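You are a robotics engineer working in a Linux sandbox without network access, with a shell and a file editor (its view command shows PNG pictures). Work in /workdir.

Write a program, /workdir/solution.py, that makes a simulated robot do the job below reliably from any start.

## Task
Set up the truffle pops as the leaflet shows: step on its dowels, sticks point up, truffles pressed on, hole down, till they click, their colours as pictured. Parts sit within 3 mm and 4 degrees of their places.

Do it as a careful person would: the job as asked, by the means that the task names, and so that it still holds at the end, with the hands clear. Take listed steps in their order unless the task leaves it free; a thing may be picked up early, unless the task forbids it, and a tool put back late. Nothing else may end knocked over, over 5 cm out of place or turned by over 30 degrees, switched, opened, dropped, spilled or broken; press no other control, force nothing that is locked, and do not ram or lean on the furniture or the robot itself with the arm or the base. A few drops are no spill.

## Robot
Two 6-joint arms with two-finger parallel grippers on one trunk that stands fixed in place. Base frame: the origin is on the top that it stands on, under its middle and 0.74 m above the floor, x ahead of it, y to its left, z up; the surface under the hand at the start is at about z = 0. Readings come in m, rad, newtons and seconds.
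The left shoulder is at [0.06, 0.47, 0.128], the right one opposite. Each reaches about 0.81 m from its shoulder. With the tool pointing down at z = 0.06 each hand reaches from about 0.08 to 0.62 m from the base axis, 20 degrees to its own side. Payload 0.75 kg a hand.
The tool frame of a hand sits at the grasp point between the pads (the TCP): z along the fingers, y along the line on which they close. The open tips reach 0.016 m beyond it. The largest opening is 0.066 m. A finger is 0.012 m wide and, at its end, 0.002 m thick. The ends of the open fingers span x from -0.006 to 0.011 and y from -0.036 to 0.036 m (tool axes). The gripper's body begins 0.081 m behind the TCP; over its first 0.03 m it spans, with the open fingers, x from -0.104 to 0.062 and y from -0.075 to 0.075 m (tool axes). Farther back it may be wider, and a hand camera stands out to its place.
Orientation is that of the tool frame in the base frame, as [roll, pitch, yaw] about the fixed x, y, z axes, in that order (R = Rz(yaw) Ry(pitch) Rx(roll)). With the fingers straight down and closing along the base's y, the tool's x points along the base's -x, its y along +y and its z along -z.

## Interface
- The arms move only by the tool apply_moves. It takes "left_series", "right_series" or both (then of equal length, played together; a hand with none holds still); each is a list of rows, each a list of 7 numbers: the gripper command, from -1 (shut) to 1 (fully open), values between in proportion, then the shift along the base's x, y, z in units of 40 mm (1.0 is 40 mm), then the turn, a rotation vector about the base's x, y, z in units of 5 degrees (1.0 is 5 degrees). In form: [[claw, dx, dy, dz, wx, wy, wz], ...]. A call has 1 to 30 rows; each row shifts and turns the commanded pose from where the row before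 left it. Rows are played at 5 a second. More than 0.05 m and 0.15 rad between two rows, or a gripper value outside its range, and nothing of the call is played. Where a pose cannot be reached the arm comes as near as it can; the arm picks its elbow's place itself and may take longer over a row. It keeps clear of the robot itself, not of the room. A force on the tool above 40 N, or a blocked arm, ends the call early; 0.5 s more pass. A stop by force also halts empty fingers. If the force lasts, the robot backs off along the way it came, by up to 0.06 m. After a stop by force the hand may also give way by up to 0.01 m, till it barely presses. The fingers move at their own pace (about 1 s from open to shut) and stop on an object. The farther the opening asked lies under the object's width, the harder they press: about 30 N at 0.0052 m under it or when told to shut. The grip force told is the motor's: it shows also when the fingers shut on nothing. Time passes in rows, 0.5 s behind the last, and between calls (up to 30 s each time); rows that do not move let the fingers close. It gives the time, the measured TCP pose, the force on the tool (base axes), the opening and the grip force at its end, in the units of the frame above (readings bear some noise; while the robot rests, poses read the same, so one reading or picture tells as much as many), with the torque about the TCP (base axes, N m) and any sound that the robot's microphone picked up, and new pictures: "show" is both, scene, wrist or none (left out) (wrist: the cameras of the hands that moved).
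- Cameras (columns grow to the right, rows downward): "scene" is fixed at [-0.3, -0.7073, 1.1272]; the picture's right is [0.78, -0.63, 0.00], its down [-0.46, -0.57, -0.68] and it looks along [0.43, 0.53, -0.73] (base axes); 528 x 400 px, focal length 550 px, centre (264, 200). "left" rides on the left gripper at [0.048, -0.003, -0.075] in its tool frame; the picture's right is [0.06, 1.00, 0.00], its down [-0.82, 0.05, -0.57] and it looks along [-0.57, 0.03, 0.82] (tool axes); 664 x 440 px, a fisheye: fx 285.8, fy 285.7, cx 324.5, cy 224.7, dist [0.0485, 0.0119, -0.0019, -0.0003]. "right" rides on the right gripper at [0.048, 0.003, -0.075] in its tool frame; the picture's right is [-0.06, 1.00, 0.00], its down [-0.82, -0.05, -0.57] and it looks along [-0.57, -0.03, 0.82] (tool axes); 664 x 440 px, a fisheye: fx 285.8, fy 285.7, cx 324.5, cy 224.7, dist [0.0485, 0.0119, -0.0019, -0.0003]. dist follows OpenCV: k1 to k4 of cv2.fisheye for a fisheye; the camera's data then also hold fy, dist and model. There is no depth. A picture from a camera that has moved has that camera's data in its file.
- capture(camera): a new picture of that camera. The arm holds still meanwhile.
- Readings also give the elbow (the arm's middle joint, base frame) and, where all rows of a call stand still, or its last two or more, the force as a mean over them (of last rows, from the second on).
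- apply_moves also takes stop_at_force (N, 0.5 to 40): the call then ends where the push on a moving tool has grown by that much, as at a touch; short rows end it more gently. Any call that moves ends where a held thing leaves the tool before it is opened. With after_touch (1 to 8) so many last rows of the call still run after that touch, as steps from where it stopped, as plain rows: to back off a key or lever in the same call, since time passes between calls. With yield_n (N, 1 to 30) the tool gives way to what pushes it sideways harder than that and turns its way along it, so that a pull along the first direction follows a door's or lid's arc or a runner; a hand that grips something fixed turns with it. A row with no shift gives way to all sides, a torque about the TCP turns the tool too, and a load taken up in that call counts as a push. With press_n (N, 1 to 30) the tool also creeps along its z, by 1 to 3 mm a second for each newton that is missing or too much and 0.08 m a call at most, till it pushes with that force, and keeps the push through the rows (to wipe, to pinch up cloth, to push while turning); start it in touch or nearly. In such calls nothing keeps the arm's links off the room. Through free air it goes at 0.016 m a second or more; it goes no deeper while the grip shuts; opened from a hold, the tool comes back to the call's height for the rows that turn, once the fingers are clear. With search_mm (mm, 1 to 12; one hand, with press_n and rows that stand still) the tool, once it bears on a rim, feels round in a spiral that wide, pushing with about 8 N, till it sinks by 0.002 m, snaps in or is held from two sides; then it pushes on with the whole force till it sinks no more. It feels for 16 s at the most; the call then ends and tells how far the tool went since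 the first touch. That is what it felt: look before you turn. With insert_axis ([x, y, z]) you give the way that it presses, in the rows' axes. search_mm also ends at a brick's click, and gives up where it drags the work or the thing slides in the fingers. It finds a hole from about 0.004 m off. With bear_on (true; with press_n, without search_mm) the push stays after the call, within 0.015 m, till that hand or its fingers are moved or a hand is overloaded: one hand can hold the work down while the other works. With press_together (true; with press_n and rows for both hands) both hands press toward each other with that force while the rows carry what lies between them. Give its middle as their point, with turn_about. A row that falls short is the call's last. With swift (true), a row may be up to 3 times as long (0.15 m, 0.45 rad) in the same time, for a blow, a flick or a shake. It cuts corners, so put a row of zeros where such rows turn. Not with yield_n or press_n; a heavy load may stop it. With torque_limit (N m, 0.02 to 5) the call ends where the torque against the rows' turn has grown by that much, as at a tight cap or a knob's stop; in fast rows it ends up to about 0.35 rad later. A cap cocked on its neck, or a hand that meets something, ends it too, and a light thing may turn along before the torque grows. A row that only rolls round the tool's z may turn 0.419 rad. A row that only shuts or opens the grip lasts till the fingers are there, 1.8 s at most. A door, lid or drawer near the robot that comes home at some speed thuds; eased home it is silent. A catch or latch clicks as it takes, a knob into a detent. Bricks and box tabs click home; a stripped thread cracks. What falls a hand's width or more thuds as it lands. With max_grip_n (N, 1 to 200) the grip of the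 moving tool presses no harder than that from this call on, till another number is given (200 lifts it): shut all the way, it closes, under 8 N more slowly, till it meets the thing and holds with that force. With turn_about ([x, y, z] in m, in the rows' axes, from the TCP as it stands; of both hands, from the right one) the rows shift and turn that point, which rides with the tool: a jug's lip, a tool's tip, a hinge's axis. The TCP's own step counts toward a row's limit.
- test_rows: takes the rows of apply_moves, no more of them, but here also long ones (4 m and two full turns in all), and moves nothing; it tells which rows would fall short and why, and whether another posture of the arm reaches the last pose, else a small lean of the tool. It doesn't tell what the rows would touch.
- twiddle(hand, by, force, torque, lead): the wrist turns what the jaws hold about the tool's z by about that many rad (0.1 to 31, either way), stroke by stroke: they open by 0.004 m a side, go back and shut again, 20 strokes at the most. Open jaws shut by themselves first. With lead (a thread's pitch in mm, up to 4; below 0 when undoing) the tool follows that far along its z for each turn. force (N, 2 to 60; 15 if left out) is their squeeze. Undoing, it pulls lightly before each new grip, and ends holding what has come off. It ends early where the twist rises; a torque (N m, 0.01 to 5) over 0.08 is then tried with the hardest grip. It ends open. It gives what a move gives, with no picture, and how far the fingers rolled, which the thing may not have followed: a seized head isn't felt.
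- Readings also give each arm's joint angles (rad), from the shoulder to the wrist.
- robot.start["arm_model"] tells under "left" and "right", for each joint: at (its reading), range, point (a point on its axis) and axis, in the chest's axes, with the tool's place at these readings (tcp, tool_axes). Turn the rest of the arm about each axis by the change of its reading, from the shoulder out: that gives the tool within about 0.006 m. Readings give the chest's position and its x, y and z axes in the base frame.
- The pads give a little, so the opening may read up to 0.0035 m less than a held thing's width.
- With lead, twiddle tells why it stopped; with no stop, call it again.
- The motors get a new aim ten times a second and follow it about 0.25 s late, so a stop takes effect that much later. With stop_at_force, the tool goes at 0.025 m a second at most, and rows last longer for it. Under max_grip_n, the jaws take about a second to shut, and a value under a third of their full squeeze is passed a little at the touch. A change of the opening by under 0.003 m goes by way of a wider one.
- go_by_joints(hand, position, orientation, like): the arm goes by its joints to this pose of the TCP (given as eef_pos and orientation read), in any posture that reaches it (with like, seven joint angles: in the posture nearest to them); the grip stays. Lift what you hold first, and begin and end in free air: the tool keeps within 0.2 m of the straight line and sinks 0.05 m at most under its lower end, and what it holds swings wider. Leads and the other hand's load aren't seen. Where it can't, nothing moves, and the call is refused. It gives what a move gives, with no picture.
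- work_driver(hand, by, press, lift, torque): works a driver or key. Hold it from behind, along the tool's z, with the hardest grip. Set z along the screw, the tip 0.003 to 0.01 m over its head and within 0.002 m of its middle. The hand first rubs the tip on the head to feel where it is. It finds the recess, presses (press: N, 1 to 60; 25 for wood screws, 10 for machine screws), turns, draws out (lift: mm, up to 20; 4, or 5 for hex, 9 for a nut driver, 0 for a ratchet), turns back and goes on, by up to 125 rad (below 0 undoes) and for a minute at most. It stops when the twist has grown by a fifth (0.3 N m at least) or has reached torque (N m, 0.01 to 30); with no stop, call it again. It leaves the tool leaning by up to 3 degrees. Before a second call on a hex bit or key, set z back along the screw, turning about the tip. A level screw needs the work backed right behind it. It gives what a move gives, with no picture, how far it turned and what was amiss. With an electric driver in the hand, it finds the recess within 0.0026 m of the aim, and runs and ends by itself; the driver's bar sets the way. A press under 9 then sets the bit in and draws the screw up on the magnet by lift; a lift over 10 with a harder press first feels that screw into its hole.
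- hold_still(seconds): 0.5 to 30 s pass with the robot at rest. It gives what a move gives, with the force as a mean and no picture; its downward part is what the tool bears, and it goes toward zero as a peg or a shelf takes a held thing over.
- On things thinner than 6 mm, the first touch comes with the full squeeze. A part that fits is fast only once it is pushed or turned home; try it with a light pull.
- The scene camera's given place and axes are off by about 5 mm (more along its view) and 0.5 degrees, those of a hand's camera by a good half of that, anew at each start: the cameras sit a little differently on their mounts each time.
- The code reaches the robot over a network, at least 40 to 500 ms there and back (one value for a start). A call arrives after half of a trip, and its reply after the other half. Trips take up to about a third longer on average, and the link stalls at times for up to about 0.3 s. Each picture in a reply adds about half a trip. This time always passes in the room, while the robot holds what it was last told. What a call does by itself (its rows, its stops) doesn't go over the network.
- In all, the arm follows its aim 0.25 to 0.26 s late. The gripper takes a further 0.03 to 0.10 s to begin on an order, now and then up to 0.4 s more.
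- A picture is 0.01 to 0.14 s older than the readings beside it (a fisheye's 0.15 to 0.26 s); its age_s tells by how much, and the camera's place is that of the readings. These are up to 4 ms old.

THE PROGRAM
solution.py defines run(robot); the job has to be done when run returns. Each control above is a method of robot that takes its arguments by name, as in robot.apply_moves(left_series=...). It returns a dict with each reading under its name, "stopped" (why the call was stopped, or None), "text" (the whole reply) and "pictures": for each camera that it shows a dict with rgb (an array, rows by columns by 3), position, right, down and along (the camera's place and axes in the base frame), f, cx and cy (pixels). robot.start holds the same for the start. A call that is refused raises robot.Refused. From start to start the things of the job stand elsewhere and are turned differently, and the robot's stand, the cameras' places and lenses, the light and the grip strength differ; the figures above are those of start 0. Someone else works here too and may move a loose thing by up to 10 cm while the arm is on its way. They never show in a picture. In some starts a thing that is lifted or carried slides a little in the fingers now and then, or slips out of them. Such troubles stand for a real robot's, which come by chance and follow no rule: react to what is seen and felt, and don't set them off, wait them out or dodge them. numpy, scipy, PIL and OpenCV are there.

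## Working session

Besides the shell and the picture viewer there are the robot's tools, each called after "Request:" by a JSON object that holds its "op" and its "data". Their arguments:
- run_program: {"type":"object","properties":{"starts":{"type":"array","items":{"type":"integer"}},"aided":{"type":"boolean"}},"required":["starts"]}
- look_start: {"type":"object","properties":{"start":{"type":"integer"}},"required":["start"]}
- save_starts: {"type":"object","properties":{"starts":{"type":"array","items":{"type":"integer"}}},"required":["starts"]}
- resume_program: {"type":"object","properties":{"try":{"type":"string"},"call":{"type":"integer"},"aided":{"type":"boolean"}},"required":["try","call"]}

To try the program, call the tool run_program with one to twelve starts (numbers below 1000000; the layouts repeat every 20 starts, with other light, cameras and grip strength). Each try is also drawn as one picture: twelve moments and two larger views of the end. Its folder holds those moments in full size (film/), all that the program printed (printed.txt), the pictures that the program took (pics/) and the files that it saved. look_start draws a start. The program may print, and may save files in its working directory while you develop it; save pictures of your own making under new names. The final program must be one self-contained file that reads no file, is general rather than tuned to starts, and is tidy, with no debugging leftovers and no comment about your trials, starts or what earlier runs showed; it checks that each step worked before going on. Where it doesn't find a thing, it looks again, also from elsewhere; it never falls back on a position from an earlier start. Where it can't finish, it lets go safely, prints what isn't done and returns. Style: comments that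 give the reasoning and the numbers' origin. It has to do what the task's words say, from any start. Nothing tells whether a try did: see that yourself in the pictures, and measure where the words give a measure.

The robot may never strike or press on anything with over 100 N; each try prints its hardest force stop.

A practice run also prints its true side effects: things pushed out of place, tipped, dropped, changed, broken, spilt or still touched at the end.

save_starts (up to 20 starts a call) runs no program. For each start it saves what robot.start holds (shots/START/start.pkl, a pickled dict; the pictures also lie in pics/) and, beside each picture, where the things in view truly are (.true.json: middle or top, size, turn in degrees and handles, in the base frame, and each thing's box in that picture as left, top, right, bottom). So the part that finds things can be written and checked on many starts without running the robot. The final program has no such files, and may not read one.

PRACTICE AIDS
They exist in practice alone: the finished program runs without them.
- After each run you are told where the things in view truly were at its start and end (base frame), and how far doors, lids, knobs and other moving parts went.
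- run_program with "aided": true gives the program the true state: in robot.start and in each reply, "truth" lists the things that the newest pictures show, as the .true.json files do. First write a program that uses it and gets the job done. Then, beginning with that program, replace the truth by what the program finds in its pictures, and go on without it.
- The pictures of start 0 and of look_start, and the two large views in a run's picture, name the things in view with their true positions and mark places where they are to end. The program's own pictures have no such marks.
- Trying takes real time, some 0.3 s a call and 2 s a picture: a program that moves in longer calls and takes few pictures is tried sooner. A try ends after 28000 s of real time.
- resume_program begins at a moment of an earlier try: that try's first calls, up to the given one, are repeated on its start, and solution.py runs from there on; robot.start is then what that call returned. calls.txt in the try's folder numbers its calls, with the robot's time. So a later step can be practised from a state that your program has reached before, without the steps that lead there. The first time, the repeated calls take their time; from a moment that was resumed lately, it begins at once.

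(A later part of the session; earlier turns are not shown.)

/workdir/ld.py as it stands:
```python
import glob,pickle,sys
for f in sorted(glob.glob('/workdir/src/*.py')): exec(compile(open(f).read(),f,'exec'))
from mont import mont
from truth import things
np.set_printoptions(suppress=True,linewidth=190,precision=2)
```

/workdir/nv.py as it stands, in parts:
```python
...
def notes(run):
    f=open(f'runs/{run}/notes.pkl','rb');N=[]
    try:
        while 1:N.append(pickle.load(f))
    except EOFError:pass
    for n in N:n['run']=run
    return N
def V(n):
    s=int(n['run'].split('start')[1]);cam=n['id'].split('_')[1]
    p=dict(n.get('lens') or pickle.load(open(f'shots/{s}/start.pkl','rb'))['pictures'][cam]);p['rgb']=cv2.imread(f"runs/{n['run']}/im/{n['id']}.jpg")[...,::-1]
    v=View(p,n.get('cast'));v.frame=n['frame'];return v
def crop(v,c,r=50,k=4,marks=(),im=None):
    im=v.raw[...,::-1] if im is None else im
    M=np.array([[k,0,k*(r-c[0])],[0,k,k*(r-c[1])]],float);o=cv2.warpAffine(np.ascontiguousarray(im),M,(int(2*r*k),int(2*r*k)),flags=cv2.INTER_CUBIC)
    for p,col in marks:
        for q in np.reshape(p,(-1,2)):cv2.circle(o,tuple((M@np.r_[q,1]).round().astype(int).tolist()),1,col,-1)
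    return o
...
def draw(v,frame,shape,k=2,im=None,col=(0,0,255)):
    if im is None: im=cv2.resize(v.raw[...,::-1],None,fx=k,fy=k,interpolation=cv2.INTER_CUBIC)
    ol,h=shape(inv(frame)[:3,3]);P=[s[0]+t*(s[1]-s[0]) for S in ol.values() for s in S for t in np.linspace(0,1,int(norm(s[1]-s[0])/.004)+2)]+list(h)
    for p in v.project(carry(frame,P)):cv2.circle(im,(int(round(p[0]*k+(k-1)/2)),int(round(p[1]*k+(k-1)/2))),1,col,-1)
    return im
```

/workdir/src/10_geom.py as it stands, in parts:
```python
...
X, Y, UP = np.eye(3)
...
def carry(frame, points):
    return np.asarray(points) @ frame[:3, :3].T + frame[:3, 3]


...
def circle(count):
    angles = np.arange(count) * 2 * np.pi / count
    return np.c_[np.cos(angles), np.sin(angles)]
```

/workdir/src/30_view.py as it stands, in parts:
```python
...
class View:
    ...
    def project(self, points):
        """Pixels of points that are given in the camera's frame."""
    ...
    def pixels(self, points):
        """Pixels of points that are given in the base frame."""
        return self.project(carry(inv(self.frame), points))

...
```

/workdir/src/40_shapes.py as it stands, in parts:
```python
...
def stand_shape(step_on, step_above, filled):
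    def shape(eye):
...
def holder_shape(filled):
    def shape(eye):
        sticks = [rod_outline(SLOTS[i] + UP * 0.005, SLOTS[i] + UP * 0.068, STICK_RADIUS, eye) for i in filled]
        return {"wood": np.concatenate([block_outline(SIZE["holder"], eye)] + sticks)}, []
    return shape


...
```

Request:
{"op": "run_program", "data": {"starts": [0,1,2,3,7,9,10,14], "aided": true}}

```text
start 0: the program ran to its end; ended at 707 s after 238 calls; force stops 0; side effects: pop ball2 is still touched; picture: runs/013_start0/film.png
truly, at the start (base frame, m): pop stand middle [0.2, 0.093, 0.034], turned -141.0 degrees; upper step middle [0.461, 0.28, 0.029], turned 89.0 degrees; pop stick middle [0.309, 0.363, 0.07], turned -90.0 degrees; pop stick middle [0.309, 0.321, 0.07], turned -90.0 degrees; pop stick middle [0.309, 0.279, 0.07], turned -90.0 degrees; pop stick middle [0.309, 0.237, 0.07], turned -90.0 degrees; pop stick middle [0.359, 0.363, 0.07], turned -90.0 degrees; pop stick middle [0.359, 0.321, 0.07], turned -90.0 degrees; pop stick middle [0.359, 0.279, 0.07], turned -90.0 degrees; pop stick middle [0.359, 0.237, 0.07], turned -90.0 degrees; raspberry truffle middle [0.365, -0.386, 0.015], turned -128.0 degrees; cocoa truffle middle [0.254, -0.232, 0.03], turned -154.0 degrees; almond truffle middle [0.401, -0.022, 0.029], turned 13.0 degrees; raspberry truffle middle [0.395, 0.052, 0.029], turned -178.0 degrees; almond truffle middle [0.445, -0.147, 0.029], turned -86.0 degrees; raspberry truffle middle [0.381, -0.154, 0.033], turned 136.0 degrees
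truly, at the end (base frame, m): pop stand middle [0.2, 0.093, 0.034], turned -141.0 degrees; upper step middle [0.218, 0.07, 0.055], turned 39.0 degrees; pop stick middle [0.27, 0.109, 0.103], turned -112.0 degrees; pop stick middle [0.239, 0.087, 0.102], turned -80.0 degrees; pop stick middle [0.119, 0.065, 0.072], turned -110.0 degrees; pop stick middle [0.161, 0.098, 0.072], turned -126.0 degrees; pop stick middle [0.245, 0.166, 0.072], turned -141.0 degrees; pop stick middle [0.203, 0.132, 0.072], turned -81.0 degrees; pop stick middle [0.197, 0.053, 0.102], turned -80.0 degrees; pop stick middle [0.155, 0.019, 0.102], turned -98.0 degrees; raspberry truffle middle [0.365, -0.386, 0.015], turned -128.0 degrees; cocoa truffle middle [0.254, -0.232, 0.03], turned -154.0 degrees; almond truffle middle [0.283, 0.118, 0.207], turned -26.0 degrees; raspberry truffle middle [0.395, 0.052, 0.029], turned -178.0 degrees; almond truffle middle [0.445, -0.147, 0.029], turned -86.0 degrees; raspberry truffle middle [0.381, -0.154, 0.033], turned 136.0 degrees
Setback: the truffle doesn't click.
Setback: no stick is seen upright at place 1.
Setback: no stick is seen upright at place 1.
Setback: no stick is seen upright at place 1.
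Setback: no stick is seen upright at place 1.
Setback: no stick is seen upright at place 1.

start 1: the program ran to its end; ended at 1182 s after 457 calls; force stops 0; side effects: none; picture: runs/013_start1/film.png
truly, at the start (base frame, m): pop stand middle [0.199, -0.004, 0.034], turned -64.0 degrees; upper step middle [0.434, 0.062, 0.029], turned -99.0 degrees; pop stick middle [0.303, 0.301, 0.07], turned -91.0 degrees; pop stick middle [0.302, 0.259, 0.07], turned -91.0 degrees; pop stick middle [0.301, 0.217, 0.07], turned -91.0 degrees; pop stick middle [0.301, 0.175, 0.07], turned -91.0 degrees; pop stick middle [0.353, 0.301, 0.07], turned -91.0 degrees; pop stick middle [0.352, 0.259, 0.07], turned -91.0 degrees; pop stick middle [0.351, 0.217, 0.07], turned -91.0 degrees; pop stick middle [0.351, 0.175, 0.07], turned -91.0 degrees; raspberry truffle middle [0.229, -0.343, 0.029], turned -91.0 degrees; cocoa truffle middle [0.225, -0.232, 0.029], turned -146.0 degrees; almond truffle middle [0.244, -0.483, 0.016], turned -33.0 degrees; raspberry truffle middle [0.42, -0.323, 0.029], turned 4.0 degrees; almond truffle middle [0.162, -0.207, 0.029], turned -166.0 degrees; raspberry truffle middle [0.317, -0.289, 0.033], turned -78.0 degrees
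truly, at the end (base frame, m): pop stand middle [0.199, -0.004, 0.034], turned -64.0 degrees; upper step middle [0.225, 0.009, 0.055], turned -64.0 degrees; pop stick middle [0.258, -0.064, 0.102], turned -110.0 degrees; pop stick middle [0.235, -0.016, 0.102], turned -96.0 degrees; pop stick middle [0.212, 0.034, 0.102], turned -109.0 degrees; pop stick middle [0.206, -0.088, 0.072], turned -110.0 degrees; pop stick middle [0.186, -0.042, 0.072], turned -112.0 degrees; pop stick middle [0.162, 0.009, 0.072], turned -109.0 degrees; raspberry truffle middle [0.205, -0.087, 0.121], turned -21.0 degrees; cocoa truffle middle [0.163, 0.011, 0.121], turned -90.0 degrees; almond truffle middle [0.256, -0.063, 0.151], turned 170.0 degrees; raspberry truffle middle [0.139, 0.053, 0.121], turned -1.0 degrees; almond truffle middle [0.194, 0.084, 0.151], turned -142.0 degrees; raspberry truffle middle [0.21, 0.034, 0.151], turned -66.0 degrees; cocoa truffle middle [0.233, -0.017, 0.151], turned -1.0 degrees; almond truffle middle [0.188, -0.042, 0.121], turned 179.0 degrees

start 2: the program ran to its end; ended at 1285 s after 484 calls; force stops 0; side effects: none; picture: runs/013_start2/film.png
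truly, at the start (base frame, m): pop stand middle [0.165, 0.086, 0.034], turned 101.0 degrees; upper step middle [0.384, 0.057, 0.029], turned -90.0 degrees; pop stick middle [0.304, 0.36, 0.07], turned -90.0 degrees; pop stick middle [0.304, 0.318, 0.07], turned -90.0 degrees; pop stick middle [0.304, 0.276, 0.07], turned -90.0 degrees; pop stick middle [0.304, 0.234, 0.07], turned -90.0 degrees; pop stick middle [0.354, 0.36, 0.07], turned -90.0 degrees; pop stick middle [0.354, 0.318, 0.07], turned -90.0 degrees; pop stick middle [0.354, 0.276, 0.07], turned -90.0 degrees; pop stick middle [0.354, 0.234, 0.07], turned -90.0 degrees; raspberry truffle middle [0.318, 0.13, 0.029], turned -83.0 degrees; cocoa truffle middle [0.471, -0.195, 0.029], turned -165.0 degrees; almond truffle middle [0.196, -0.219, 0.029], turned 51.0 degrees; raspberry truffle middle [0.297, -0.312, 0.033], turned -71.0 degrees; almond truffle middle [0.455, -0.288, 0.029], turned 159.0 degrees; raspberry truffle middle [0.201, -0.434, 0.015], turned 172.0 degrees
truly, at the end (base frame, m): pop stand middle [0.164, 0.086, 0.034], turned 101.0 degrees; upper step middle [0.136, 0.08, 0.055], turned -79.0 degrees; pop stick middle [0.206, 0.012, 0.072], turned -119.0 degrees; pop stick middle [0.148, 0.001, 0.102], turned -89.0 degrees; raspberry truffle middle [0.136, 0.054, 0.151], turned -99.0 degrees; cocoa truffle middle [0.126, 0.108, 0.151], turned -163.0 degrees; almond truffle middle [0.146, 0.001, 0.151], turned 75.0 degrees; raspberry truffle middle [0.175, 0.173, 0.121], turned 128.0 degrees; almond truffle middle [0.184, 0.118, 0.121], turned 122.0 degrees; raspberry truffle middle [0.203, 0.012, 0.121], turned 1.0 degrees; cocoa truffle middle [0.194, 0.065, 0.121], turned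 117.0 degrees; almond truffle middle [0.119, 0.164, 0.151], turned -67.0 degrees; stick holder middle [0.318, 0.3, 0.028], turned -90.0 degrees; chilling tray middle [0.331, -0.205, 0.02], turned -90.0 degrees; white cutting board middle [0.309, 0.057, 0.007], turned -90.0 degrees
Setback: the right arm fell short.

start 3: the program ran to its end; ended at 1693 s after 665 calls; force stops 0; side effects: pop ball7 is still touched; picture: runs/013_start3/film.png
truly, at the start (base frame, m): pop stand middle [0.175, 0.106, 0.034], turned -135.0 degrees; upper step middle [0.416, 0.197, 0.029], turned 94.0 degrees; pop stick middle [0.304, 0.413, 0.07], turned -91.0 degrees; pop stick middle [0.304, 0.371, 0.07], turned -91.0 degrees; pop stick middle [0.303, 0.329, 0.07], turned -91.0 degrees; pop stick middle [0.303, 0.287, 0.07], turned -91.0 degrees; pop stick middle [0.354, 0.412, 0.07], turned -91.0 degrees; pop stick middle [0.354, 0.37, 0.07], turned -91.0 degrees; pop stick middle [0.353, 0.328, 0.07], turned -91.0 degrees; pop stick middle [0.353, 0.286, 0.07], turned -91.0 degrees; raspberry truffle middle [0.24, -0.163, 0.029], turned -47.0 degrees; cocoa truffle middle [0.432, -0.217, 0.029], turned 52.0 degrees; almond truffle middle [0.291, -0.346, 0.015], turned -175.0 degrees; raspberry truffle middle [0.408, -0.309, 0.029], turned -153.0 degrees; almond truffle middle [0.213, -0.268, 0.029], turned 20.0 degrees; raspberry truffle middle [0.293, -0.071, 0.033], turned 51.0 degrees
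truly, at the end (base frame, m): pop stand middle [0.175, 0.106, 0.034], turned -135.0 degrees; upper step middle [0.196, 0.085, 0.055], turned 45.0 degrees; pop stick middle [0.399, 0.142, 0.017], turned -138.0 degrees; pop stick middle [0.215, 0.104, 0.102], turned -71.0 degrees; pop stick middle [0.097, 0.069, 0.072], turned -150.0 degrees; pop stick middle [0.136, 0.107, 0.072], turned -133.0 degrees; pop stick middle [0.212, 0.183, 0.072], turned -135.0 degrees; pop stick middle [0.174, 0.145, 0.072], turned -75.0 degrees; pop stick middle [0.177, 0.066, 0.102], turned -90.0 degrees; pop stick middle [0.139, 0.028, 0.102], turned -90.0 degrees; raspberry truffle middle [0.24, -0.163, 0.029], turned -47.0 degrees; cocoa truffle middle [0.432, -0.217, 0.029], turned 52.0 degrees; almond truffle middle [0.291, -0.346, 0.015], turned -175.0 degrees; raspberry truffle middle [0.408, -0.309, 0.029], turned -153.0 degrees; almond truffle middle [0.213, -0.268, 0.029], turned 20.0 degrees; raspberry truffle middle [0.293, -0.071, 0.033], turned 51.0 degrees
Setback: the truffle doesn't click.
Setback: no stick is seen upright at place 1.
Setback: no stick is seen upright at place 1.
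Setback: no stick is seen upright at place 1.
Setback: no stick is seen upright at place 1.
Setback: no stick is seen upright at place 1.

start 7: the program ran to its end; ended at 1056 s after 458 calls; force stops 0; side effects: pop ball0 is still touched; picture: runs/013_start7/film.png
truly, at the start (base frame, m): pop stand middle [0.188, -0.163, 0.034], turned 86.0 degrees; upper step middle [0.389, -0.04, 0.029], turned -90.0 degrees; pop stick middle [0.309, 0.263, 0.07], turned -90.0 degrees; pop stick middle [0.309, 0.221, 0.07], turned -90.0 degrees; pop stick middle [0.309, 0.179, 0.07], turned -90.0 degrees; pop stick middle [0.309, 0.137, 0.07], turned -90.0 degrees; pop stick middle [0.359, 0.263, 0.07], turned -90.0 degrees; pop stick middle [0.359, 0.221, 0.07], turned -90.0 degrees; pop stick middle [0.359, 0.179, 0.07], turned -90.0 degrees; pop stick middle [0.359, 0.137, 0.07], turned -90.0 degrees; raspberry truffle middle [0.302, -0.09, 0.029], turned -69.0 degrees; cocoa truffle middle [0.381, -0.354, 0.033], turned 13.0 degrees; almond truffle middle [0.318, -0.143, 0.029], turned -89.0 degrees; raspberry truffle middle [0.459, -0.089, 0.029], turned -127.0 degrees; almond truffle middle [0.445, -0.309, 0.029], turned 18.0 degrees; raspberry truffle middle [0.428, -0.413, 0.029], turned -145.0 degrees
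truly, at the end (base frame, m): pop stand middle [0.188, -0.163, 0.034], turned 86.0 degrees; upper step middle [0.159, -0.161, 0.055], turned -94.0 degrees; pop stick middle [0.158, -0.186, 0.102], turned -97.0 degrees; pop stick middle [0.162, -0.133, 0.102], turned -122.0 degrees; pop stick middle [0.164, -0.078, 0.102], turned -125.0 degrees; pop stick middle [0.211, -0.246, 0.072], turned -73.0 degrees; pop stick middle [0.215, -0.192, 0.072], turned -136.0 degrees; pop stick middle [0.219, -0.138, 0.072], turned -125.0 degrees; pop stick middle [0.223, -0.084, 0.072], turned -124.0 degrees; pop stick middle [0.152, -0.241, 0.102], turned -94.0 degrees; raspberry truffle middle [0.304, -0.418, 0.233], turned -88.0 degrees; cocoa truffle middle [0.164, -0.132, 0.151], turned 83.0 degrees; almond truffle middle [0.15, -0.239, 0.151], turned -80.0 degrees; raspberry truffle middle [0.158, -0.184, 0.151], turned -73.0 degrees; almond truffle middle [0.162, -0.077, 0.151], turned 41.0 degrees; raspberry truffle middle [0.428, -0.413, 0.029], turned -145.0 degrees
Setback: the stick doesn't engage.
Setback: the almond truffle isn't where it was.
Setback: the raspberry truffle isn't where it was.
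Setback: stopped in row 8 (left hand): the arm was blocked (upper arm on something outside); the commanded pose is now the measured one.
Setback: stopped in row 9 (left hand): the arm was blocked (upper arm on something outside); the commanded pose is now the measured one.
Setback: stopped in row 8 (left hand): the arm was blocked (upper arm on something outside); the commanded pose is now the measured one.

start 9: the program ran to its end; ended at 1363 s after 532 calls; force stops 0; side effects: pop ball2 is still touched; picture: runs/013_start9/film.png
truly, at the start (base frame, m): pop stand middle [0.239, 0.063, 0.034], turned -175.0 degrees; upper step middle [0.389, 0.11, 0.029], turned -90.0 degrees; pop stick middle [0.309, 0.413, 0.07], turned -90.0 degrees; pop stick middle [0.309, 0.371, 0.07], turned -90.0 degrees; pop stick middle [0.309, 0.329, 0.07], turned -90.0 degrees; pop stick middle [0.309, 0.287, 0.07], turned -90.0 degrees; pop stick middle [0.359, 0.413, 0.07], turned -90.0 degrees; pop stick middle [0.359, 0.371, 0.07], turned -90.0 degrees; pop stick middle [0.359, 0.329, 0.07], turned -90.0 degrees; pop stick middle [0.359, 0.287, 0.07], turned -90.0 degrees; raspberry truffle middle [0.28, -0.302, 0.029], turned 59.0 degrees; cocoa truffle middle [0.194, -0.154, 0.029], turned 123.0 degrees; almond truffle middle [0.21, -0.236, 0.029], turned -41.0 degrees; raspberry truffle middle [0.289, -0.215, 0.033], turned 143.0 degrees; almond truffle middle [0.231, -0.052, 0.029], turned -168.0 degrees; raspberry truffle middle [0.438, -0.116, 0.029], turned 161.0 degrees
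truly, at the end (base frame, m): pop stand middle [0.239, 0.063, 0.034], turned -175.0 degrees; upper step middle [0.242, 0.034, 0.055], turned 5.0 degrees; pop stick middle [0.163, 0.028, 0.102], turned -146.0 degrees; pop stick middle [0.215, 0.03, 0.102], turned -85.0 degrees; pop stick middle [0.319, 0.097, 0.072], turned -105.0 degrees; pop stick middle [0.265, 0.094, 0.072], turned -99.0 degrees; pop stick middle [0.156, 0.086, 0.072], turned -161.0 degrees; pop stick middle [0.264, 0.276, 0.017], turned 63.0 degrees; pop stick middle [0.27, 0.037, 0.102], turned -85.0 degrees; pop stick middle [0.321, 0.042, 0.102], turned -69.0 degrees; raspberry truffle middle [0.28, -0.302, 0.029], turned 59.0 degrees; cocoa truffle middle [0.215, 0.028, 0.151], turned 112.0 degrees; almond truffle middle [0.212, 0.089, 0.18], turned 71.0 degrees; raspberry truffle middle [0.32, 0.095, 0.121], turned 104.0 degrees; almond truffle middle [0.165, 0.028, 0.151], turned -179.0 degrees; raspberry truffle middle [0.272, 0.037, 0.151], turned -165.0 degrees
Setback: the almond truffle isn't where it was.
Setback: the almond truffle isn't where it was.
Setback: the truffle doesn't click.
Setback: no stick is seen upright at place 7.
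Setback: no stick is seen upright at place 7.
Setback: no stick is seen upright at place 7.

start 10: the program ran to its end; ended at 1074 s after 431 calls; force stops 0; side effects: none; picture: runs/013_start10/film.png
truly, at the start (base frame, m): pop stand middle [0.228, -0.041, 0.033], turned -1.0 degrees; upper step middle [0.435, 0.018, 0.029], turned -90.0 degrees; pop stick middle [0.356, 0.321, 0.07], turned -90.0 degrees; pop stick middle [0.356, 0.279, 0.07], turned -90.0 degrees; pop stick middle [0.355, 0.237, 0.07], turned -90.0 degrees; pop stick middle [0.355, 0.195, 0.07], turned -90.0 degrees; pop stick middle [0.406, 0.321, 0.07], turned -90.0 degrees; pop stick middle [0.406, 0.279, 0.07], turned -90.0 degrees; pop stick middle [0.405, 0.237, 0.07], turned -90.0 degrees; pop stick middle [0.405, 0.195, 0.07], turned -90.0 degrees; raspberry truffle middle [0.229, 0.15, 0.029], turned -41.0 degrees; cocoa truffle middle [0.391, -0.264, 0.033], turned 61.0 degrees; almond truffle middle [0.325, -0.431, 0.015], turned -21.0 degrees; raspberry truffle middle [0.492, -0.392, 0.029], turned 4.0 degrees; almond truffle middle [0.286, -0.311, 0.029], turned -7.0 degrees; raspberry truffle middle [0.373, -0.431, 0.015], turned 141.0 degrees
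truly, at the end (base frame, m): pop stand middle [0.229, -0.042, 0.033], turned 0.0 degrees; upper step middle [0.229, -0.013, 0.054], turned 0.0 degrees; pop stick middle [0.307, -0.013, 0.102], turned -127.0 degrees; pop stick middle [0.253, -0.013, 0.101], turned -104.0 degrees; pop stick middle [0.199, -0.012, 0.1], turned -102.0 degrees; pop stick middle [0.145, -0.011, 0.099], turned -123.0 degrees; pop stick middle [0.308, -0.069, 0.072], turned -143.0 degrees; pop stick middle [0.255, -0.069, 0.071], turned -137.0 degrees; pop stick middle [0.199, -0.071, 0.07], turned -105.0 degrees; raspberry truffle middle [0.196, -0.012, 0.15], turned -79.0 degrees; cocoa truffle middle [0.196, -0.071, 0.12], turned 167.0 degrees; almond truffle middle [0.255, -0.068, 0.121], turned 51.0 degrees; raspberry truffle middle [0.306, -0.067, 0.121], turned 56.0 degrees; almond truffle middle [0.143, -0.01, 0.149], turned 5.0 degrees; raspberry truffle middle [0.143, -0.067, 0.119], turned 23.0 degrees; cocoa truffle middle [0.25, -0.013, 0.15], turned -118.0 degrees
Setback: the almond truffle isn't where it was.
Setback: the almond truffle isn't where it was.

start 14: the program ran to its end; ended at 906 s after 373 calls; force stops 0; side effects: pop ball0 is still touched; picture: runs/013_start14/film.png
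truly, at the start (base frame, m): pop stand middle [0.289, -0.031, 0.034], turned -89.0 degrees; upper step middle [0.429, -0.028, 0.029], turned -89.0 degrees; pop stick middle [0.343, 0.273, 0.07], turned -89.0 degrees; pop stick middle [0.344, 0.231, 0.07], turned -89.0 degrees; pop stick middle [0.345, 0.189, 0.07], turned -89.0 degrees; pop stick middle [0.346, 0.147, 0.07], turned -89.0 degrees; pop stick middle [0.393, 0.274, 0.07], turned -89.0 degrees; pop stick middle [0.394, 0.232, 0.07], turned -89.0 degrees; pop stick middle [0.395, 0.19, 0.07], turned -89.0 degrees; pop stick middle [0.396, 0.148, 0.07], turned -89.0 degrees; raspberry truffle middle [0.413, -0.359, 0.033], turned 112.0 degrees; cocoa truffle middle [0.483, -0.197, 0.029], turned 74.0 degrees; almond truffle middle [0.462, -0.475, 0.015], turned -107.0 degrees; raspberry truffle middle [0.273, -0.407, 0.029], turned 174.0 degrees; almond truffle middle [0.485, -0.011, 0.029], turned -158.0 degrees; raspberry truffle middle [0.387, -0.487, 0.015], turned -122.0 degrees
truly, at the end (base frame, m): pop stand middle [0.289, -0.031, 0.034], turned -89.0 degrees; upper step middle [0.319, -0.031, 0.055], turned -89.0 degrees; pop stick middle [0.32, -0.111, 0.102], turned -149.0 degrees; pop stick middle [0.319, -0.057, 0.102], turned -104.0 degrees; pop stick middle [0.311, -0.025, 0.073], turned -25.0 degrees; pop stick middle [0.318, 0.049, 0.102], turned -103.0 degrees; pop stick middle [0.262, -0.113, 0.072], turned -149.0 degrees; pop stick middle [0.261, -0.059, 0.072], turned -119.0 degrees; pop stick middle [0.26, -0.005, 0.072], turned -102.0 degrees; pop stick middle [0.259, 0.049, 0.072], turned -60.0 degrees; raspberry truffle middle [0.32, -0.007, 0.146], turned -176.0 degrees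; cocoa truffle middle [0.483, -0.197, 0.029], turned 74.0 degrees; almond truffle middle [0.462, -0.475, 0.015], turned -107.0 degrees; raspberry truffle middle [0.273, -0.407, 0.029], turned 174.0 degrees; almond truffle middle [0.32, 0.048, 0.151], turned -161.0 degrees; raspberry truffle middle [0.387, -0.487, 0.015], turned -122.0 degrees
Setback: the stick doesn't go right down.
Setback: the truffle doesn't click.
Setback: the truffle doesn't click.
Setback: the truffle doesn't click.
Setback: the truffle doesn't click.
Setback: the truffle doesn't click.
```

```bash
cd /workdir && cat > lg.sh <<'E'
#!/bin/bash
# lg.sh run from to
awk -v a=$2 -v b=$3 '{n=substr($1,2)+0} n>=a && n<=b' runs/$1/log.txt | grep -v "${4:- fit }" | cut -c1-150 | sed 's/  */ /g'
E
chmod +x lg.sh; for s in 0 3 7 9 10 14 2 1; do echo == $s $(grep -c MISSED runs/013_start$s/log.txt) $(grep -E "SETBACK|>> [^h]|thud" runs/013_start$s/log.txt | cut -d' ' -f1 | tr -d '[' | tr '\n' ' '); done; grep -B32 -m1 SETBACK <(grep -v ' fit ' runs/013_start0/log.txt) | cut -c1-150
```

```text
== 0 0 191 202 211 220 229 238
== 3 0 191 629 638 647 656 665
== 7 8 122 309 419 434 434 435 446 446 447 458 458
== 9 3 380 409 458 496 514 532
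== 10 0 302 315
== 14 1 118 262 302 327 349 373
== 2 3 389 389
== 1 2
[157 413]    load moved [1.7 0.3 0. ] [ 0.2 -1.2  0. ]
[159 418]      settle [ 0.5 -0.3  0.8]
[160 420]      settle [ 1.3 -0.4  0.6]
[161 422]      settle [-0.2 -0.5 -0.8]
[162 425]    over [-0.   0.4 10.6] [-0.  -0.2  0.2] [-0.5 -1.1  3.7] TRUE d[ 6.8 -2.8 -0.9] z0.081 yaw-141.0 tilt1
[163 427]    over [1.  0.5 1.3] [-0.2 -0.1  0.2] [-0.2 -1.3  9.1] TRUE d[ 6.2 -2.9 -0.8] z0.072 yaw-141.0 tilt2
[166 432]    point 4 [-0.  -1.3 -0. ] 0.5 0.37 TRUE d[ 6.1 -2.6  0.5] z0.072 yaw-141.0 tilt0
[166 432]    merit 29.0
[168 439]      ball [396.1 -17.4  29.9] 0.18 1.0 dark 0.9 tilt 0 TRUE d[ 4.9 -4.6 -0.9] z0.029 yaw13.0 tilt0
[168 439]    merit 27.1
[168 439] TRUFFLE left almond -> 0 lean 12
[169 442]      ball [396.4 -17.3  30.4] 0.15 1.0 dark 0.85 tilt 0 TRUE d[ 4.6 -4.7 -1.4] z0.029 yaw13.0 tilt0
[170 444]      ball [396.4 -17.4  29.9] 0.103 1.0 dark 1.03 tilt 0 TRUE d[ 4.6 -4.6 -0.9] z0.029 yaw13.0 tilt0
[171 446]      ball [396.2 -17.2  29.8] 0.095 0.96 dark 0.99 tilt 0 TRUE d[ 4.8 -4.8 -0.8] z0.029 yaw13.0 tilt0
[172 448]    grip truffle tries 1 miss [ 0.  -0.   0.7] opening 0.0305
[172 448]      ball [396.6 -17.   30.1] 0.093 0.67 dark 0.97 tilt 0 TRUE d[ 4.4 -5.  -1.1] z0.029 yaw13.0 tilt0
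[176 463]    hole right 0 0.54 0.3279619 TRUE d[ 6.1 -5.   1.6] z0.268 yaw5.0 tilt58
[176 463]    hole off [ 1.9  0.6 -0.4] tilt 58
[178 473]    load moved [-2.3 -0.2  6. ] [0. 0. 0.]
[178 473]    point 0 [-0.3 -1.  -0. ] 0.48 0.36 TRUE d[ 5.9 -3.3 -0.1] z0.102 yaw-140.0 tilt0
[180 477]      settle [-0.3 -0.7  2.1]
[181 480]      settle [1.3 1.8 0.2]
[182 482]      settle [-2.2 -0.4  0.5]
[183 484]      settle [-0.2 -0.6  0.1]
[184 487]    over [ 0.1 -0.2  8. ] [-0.1 -0.2  0.2] [ 0.  -1.9  3.4] TRUE d[ 7.1 -3.6 -0.8] z0.158 yaw13.0 tilt11
[185 489]    over [-0.5 -0.  -0.5] [ 0.  -0.2  0.2] [-1.1  0.3  4.9] TRUE d[ 6.7 -3.5 -0.5] z0.15 yaw13.0 tilt11
[186 491]    over [ 1.2 -0.2 -0.9] [-0.1 -0.6  0.2] [-0.9  0.4  3.7] TRUE d[ 7.1 -4.2 -0.3] z0.15 yaw13.0 tilt11
[187 493]    over [ 1.8  0.8 -0.6] [-0.1 -7.   0.1] [ 2.5 -4.3  3.8] TRUE d[ 6.9 -3.5 -0.5] z0.15 yaw12.0 tilt11
[188 495]    over [ 1.4  1.1 -0.8] [-0.1  5.8  0.2] [0.2 3.  2.9] TRUE d[ 6.9 -3.6 -0.5] z0.15 yaw14.0 tilt13
[189 497]    over [ 1.3  1.5 -0.8] [ -0.  -12.9  -0.2] [ 0.6 -0.4  2.4] TRUE d[ 6.6 -4.3 -0.2] z0.15 yaw11.0 tilt13
[190 500]    over [-0.4  3.1 -0.2] [ 0.2 12.2  0.6] [-0.2  1.1  3.5] TRUE d[ 7.8 -3.7 -0.7] z0.15 yaw15.0 tilt16
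[191 502]    over [ 4.2  1.  -1.1] [ 0.1 -1.6  0.1] [ 2.5 -3.9  7.5] TRUE d[ 7.1 -3.8  0. ] z0.15 yaw12.0 tilt11
[191 502] SETBACK the truffle doesn't click
```

```bash
cd /workdir && ./lg.sh 013_start3 172 191; echo; ./lg.sh 013_start9 436 458; echo; ./lg.sh 013_start14 240 262
```

```text
[172 391] ball [187.5 -70. 32.1] 0.095 1.0 dark 0.82 tilt 0 TRUE d[ 2.5 0. -3.1] z0.029 yaw53.0 tilt0
[173 393] grip truffle tries 2 miss [-1.6 0.6 1.7] opening 0.0313
[173 393] ball [188.3 -69.8 32.1] 0.094 0.79 dark 0.86 tilt 0 TRUE d[ 1.7 -0.2 -3.1] z0.029 yaw53.0 tilt0
[177 406] hole right 0 0.75 0.29645094 None
[177 406] hole off [ 7.3 -2.4 -0.7] tilt 68
[179 416] point 0 [-0. -0.3 -0. ] 0.48 0.48 TRUE d[2.2 0.6 0. ] z0.102 yaw-135.0 tilt0
[181 420] settle [-0.2 -1.1 0.6]
[182 422] settle [-0.3 0.8 0.2]
[183 424] settle [ 0.2 -0.2 -0. ]
[184 426] over [-0.1 0.1 8.4] [-0. 0.1 0.1] [-0.1 -1.1 2.4] None
[185 428] over [1.1 0.5 0.5] [ 0.1 -0.6 0.1] [ 1.7 -2.3 8. ] None
[186 429] over [2.5 1.3 0.3] [ 0.3 -1.1 0. ] [ 1.2 -0.2 6.8] None
[187 431] over [ 1.5 1.6 -0.2] [-0. -6.5 -1.1] [ 1.4 -2.2 4.7] None
[188 433] over [-1.4 -0.3 -0.1] [0.2 5. 0.9] [-1.5 2.5 3.6] None
[189 434] over [ 2.2 0. -0.2] [ 0. -12.3 -1.7] [ 1.3 -4.3 4.8] None
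[190 436] over [-1.2 -0.6 0.6] [ 0.3 10.9 1.6] [-3.2 3.6 1.8] None
[191 438] over [3.1 0.6 0.1] [ 0.1 -1.4 -0.2] [ 0.5 -2.1 8.8] None
[191 438] SETBACK the truffle doesn't click

[436 1056] point 6 [-1.9 -0.6 -0. ] 0.49 0.4 TRUE d[-9. 4.3 1.2] z0.072 yaw-85.0 tilt0
[438 1059] settle [-1.6 2.8 1. ]
[439 1061] settle [ 0.4 -0.6 0.7]
[440 1063] settle [1.4 0.3 0.5]
[441 1065] settle [-1. 0.6 -0.6]
[442 1067] settle [0.8 1.2 0.3]
[443 1069] settle [ 0.4 0.1 -0.8]
[444 1070] load moved [ 0.3 -0.1 2.4] [ 0. 0. -0.]
[444 1070] over [ 1.7 1.2 13. ] [-0.5 -0.8 0.1] [ 0.5 -1.2 2.7] TRUE d[-6.7 2.5 -3.9] z0.128 yaw32.0 tilt21
[444 1070] MISSED truffle 0
[446 1074] settle [-0.9 1.5 -0.4]
[447 1076] settle [-0.6 0.8 -0.3]
[448 1078] settle [ 0.6 -0.6 -0.4]
[449 1080] settle [-0.4 0.9 -0.7]
[450 1081] settle [-0.5 0. -1.2]
[451 1083] over [-0.5 -0.1 8.2] [0.2 0.1 0.4] [ 0.6 -0.9 2.5] TRUE d[-6.9 1.5 -1.8] z0.127 yaw32.0 tilt23
[452 1085] over [ 1.2 1.3 -2.6] [0.4 0.1 0.5] [-1.1 -0.9 3.1] TRUE d[-6.2 1.6 -1.7] z0.116 yaw32.0 tilt23
[453 1086] over [ 0.6 -0.7 -6.6] [0.2 0.4 0.5] [ 0.4 -2.8 0.3] TRUE d[-6.5 0.9 -1.3] z0.113 yaw32.0 tilt23
[454 1088] over [-1.2 2.4 -5.1] [-0.2 -6.5 0.6] [ 0.6 -2.6 -0.9] TRUE d[-5.7 0.5 -1.2] z0.115 yaw31.0 tilt17
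[455 1089] over [ 1.5 -1. -4.4] [ 0.1 6.5 -0. ] [-2.7 5.8 -1.7] TRUE d[-7. 1.6 -1.5] z0.115 yaw33.0 tilt29
[456 1092] over [ 1.4 -1.7 -5.6] [ 1.1 -11.4 0.6] [ 1.1 -5.4 0. ] TRUE d[-5.4 0.4 -0.5] z0.115 yaw31.0 tilt11
[457 1094] over [-1.9 0.8 -1.4] [-0.6 12.3 -0.4] [-1.5 6.6 -1.6] TRUE d[-6.2 0.5 -2.1] z0.117 yaw34.0 tilt34
[458 1096] over [-2.2 1.2 -8.6] [-0.1 -0.1 0.6] [ 1.3 -0.6 -0.2] TRUE d[-5.7 0.3 -0.9] z0.111 yaw32.0 tilt22
[458 1096] SETBACK the truffle doesn't click

[240 554] ball [ 415.7 -358.7 32.5] 0.096 0.92 dark 1.0 tilt 0 TRUE d[-2.7 -0.3 0.5] z0.033 yaw112.0 tilt0
[241 556] ball [ 415.3 -359.1 32.9] 0.088 0.83 dark 1.05 tilt 0 TRUE d[-2.3 0.1 0.1] z0.033 yaw112.0 tilt0
[242 557] grip truffle tries 1 miss [-1.6 -1. -0. ] opening 0.0302
[242 557] ball [ 415.3 -357.7 32.5] 0.089 0.58 dark 1.07 tilt 0 TRUE d[-2.3 -0.3 0.5] z0.033 yaw112.0 tilt0
[247 573] hole left 0 0.54 0.348182 TRUE d[-1.5 1.1 -0. ] z0.256 yaw179.0 tilt57
[247 573] hole off [ 0.1 -2. -0. ] tilt 60
[249 583] point 1 [-0.6 -2.5 -0. ] 0.33 0.41 TRUE d[-0.8 3.8 -3.1] z0.102 yaw-105.0 tilt0
[251 587] settle [-0.3 1.1 -4.7]
[252 589] settle [-1.4 0.5 -0.6]
[253 591] settle [0.9 1.1 3.5]
[254 593] settle [ 0.3 -0.4 -1.9]
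[255 595] over [0.6 1.2 8.8] [-0.1 0. -0.1] [5.9 9.3 2.5] TRUE d[-0. -0.1 3.1] z0.168 yaw159.0 tilt2
[256 596] over [1.9 4.6 6.2] [-0.1 -1.4 -0.1] [5.5 8.7 6.4] TRUE d[-0.3 0.6 3.1] z0.166 yaw159.0 tilt1
[257 598] load moved [-0.7 -0.5 1.1] [ 0. -0. 0.]
[257 598] over [-0.3 2.9 2. ] [-0.2 -0.8 -0.1] [-2.6 -3.8 -0.3] TRUE d[-0.8 0.2 3. ] z0.162 yaw165.0 tilt27
[258 600] over [0.8 2.9 0. ] [-0.1 -6.2 -0.3] [1.1 1.9 1.2] TRUE d[0.4 0.5 3.2] z0.161 yaw165.0 tilt33
[259 602] over [-2.3 -0.1 2.7] [-0.2 5.6 0. ] [-4.1 -6.7 -2.6] TRUE d[-0.7 1.7 2. ] z0.162 yaw166.0 tilt21
[260 604] over [ 3.2 3.8 -5.5] [ 0.4 -11.6 -0.5] [3.7 6.6 2.5] TRUE d[1.9 1.8 3.6] z0.157 yaw165.0 tilt30
[261 606] over [-4.6 -0.2 4.3] [-0.8 11. 0.2] [-5.1 -7.4 -2.9] TRUE d[ 0.5 3.8 -0.2] z0.162 yaw168.0 tilt7
[262 608] over [ 0.7 1.8 -6.7] [ 0.6 -0.4 -0.2] [5.4 9. 3.2] TRUE d[1. 3.2 1.3] z0.153 yaw167.0 tilt19
[262 608] SETBACK the truffle doesn't click
```

```bash
cd /workdir && ./lg.sh 013_start14 249 256 xxx | grep fit; ./lg.sh 013_start9 425 436; cat > vt.py <<'E'
from nv import *
O=[]
for a in sys.argv[1:]:
  run,i=a.split(':')
  for n in notes(run):
    if int(n['id'][:4])!=int(i):continue
    v=V(n);im=v.raw[...,::-1].copy()
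    def dots(p,c):
        for q in np.reshape(p,(-1,2)):cv2.circle(im,tuple(q.round().astype(int).tolist()),1,c,-1)
    L=np.outer(np.linspace(.018,.1,6),UP)
    if n['tag']=='point':dots(v.project(carry(n['T0'],L)),(0,255,0));dots(v.project(carry(n['T'],L)),(0,0,255))
    if n['tag']=='thread':dots(v.pixels(carry(n['seat'],L-UP*(.099 if n['kind']=='truffle' else 0))),(0,255,0))
    if n['tag']=='sight':im=draw(v,n['T'],{'stand':stand_shape(1,0,()),'step':step_shape,'holder':holder_shape(())}[n['name']],1)
    if n['tag']=='rims':dots(v.pixels(n['rims']),(0,0,255));dots(v.pixels(n['middle']),(0,255,0))
    if n['tag']=='hole':
        c=v.pixels(n['middle']);im=crop(v,c,44,5)
    cv2.putText(im,run[-7:]+' '+n['id']+' '+n['tag'],(3,14),0,.5,(0,255,255));O.append(im);break
rows=[O[i:i+3] for i in range(0,len(O),3)];rows=[np.hstack(r) for r in rows];W=max(r.shape[1] for r in rows)
cv2.imwrite('v/m.png',np.vstack([np.pad(r,((0,0),(0,W-r.shape[1]),(0,0))) for r in rows]))
E
python3 vt.py 013_start14:249 013_start14:254 013_start3:177 013_start3:179 013_start3:183 013_start0:176
```

```text
[249 583] fit r stand e408 h0 s4.1 [ 1.7 -0. 5.4] [0.1 0.2 0.3]
[251 587] fit r stand e379 h0 s3.2 [2.1 0.1 2.7] [ 0.1 -0.2 -0. ]
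[252 589] fit r stand e384 h0 s2.2 [0.5 0.4 1.3] [ 0.1 0. -0. ]
[253 591] fit r stand e361 h0 s1.3 [-0.7 0.1 0.6] [-0. 0.2 -0. ]
[254 593] fit r stand e383 h0 s1.0 [ 0.8 -0.2 0.4] [-0.1 -0.1 -0. ]
[255 595] fit r stand e413 h0 s2.0 [0.5 0.7 1.3] [-0. 0.3 0.1]
[256 596] fit r stand e392 h0 s1.2 [ 0.7 -0. 0.8] [-0.1 0.1 -0. ]
[426 1024] ball [252.4 196.1 29.8] 0.182 1.0 dark 0.83 tilt 0 TRUE d[-7.4 0.9 -0.8] z0.029 yaw-26.0 tilt0
[426 1024] merit 13.1
[426 1024] TRUFFLE left almond -> 6 lean 20
[427 1028] ball [251.8 196.9 30.4] 0.142 0.96 dark 0.82 tilt 0 TRUE d[-6.8 0.1 -1.4] z0.029 yaw-26.0 tilt0
[428 1030] ball [252.1 196.6 30.2] 0.106 0.83 dark 0.99 tilt 0 TRUE d[-7.1 0.4 -1.2] z0.029 yaw-26.0 tilt0
[429 1031] ball [251.6 196.9 30.3] 0.098 0.83 dark 1.03 tilt 0 TRUE d[-6.6 0.1 -1.3] z0.029 yaw-26.0 tilt0
[430 1033] grip truffle tries 1 miss [-0.3 -0. 1.2] opening 0.0304
[430 1033] ball [251.7 196.9 30.3] 0.098 0.5 dark 1.03 tilt 0 TRUE d[-5.7 0.1 -1.3] z0.029 yaw-26.0 tilt0
[434 1046] hole right 0 0.58 0.30686176 TRUE d[-6.6 -2.1 1.9] z0.255 yaw-11.0 tilt50
[434 1046] hole off [-1.3 0.4 0.5] tilt 49
[436 1056] point 6 [-1.9 -0.6 -0. ] 0.49 0.4 TRUE d[-9. 4.3 1.2] z0.072 yaw-85.0 tilt0
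```

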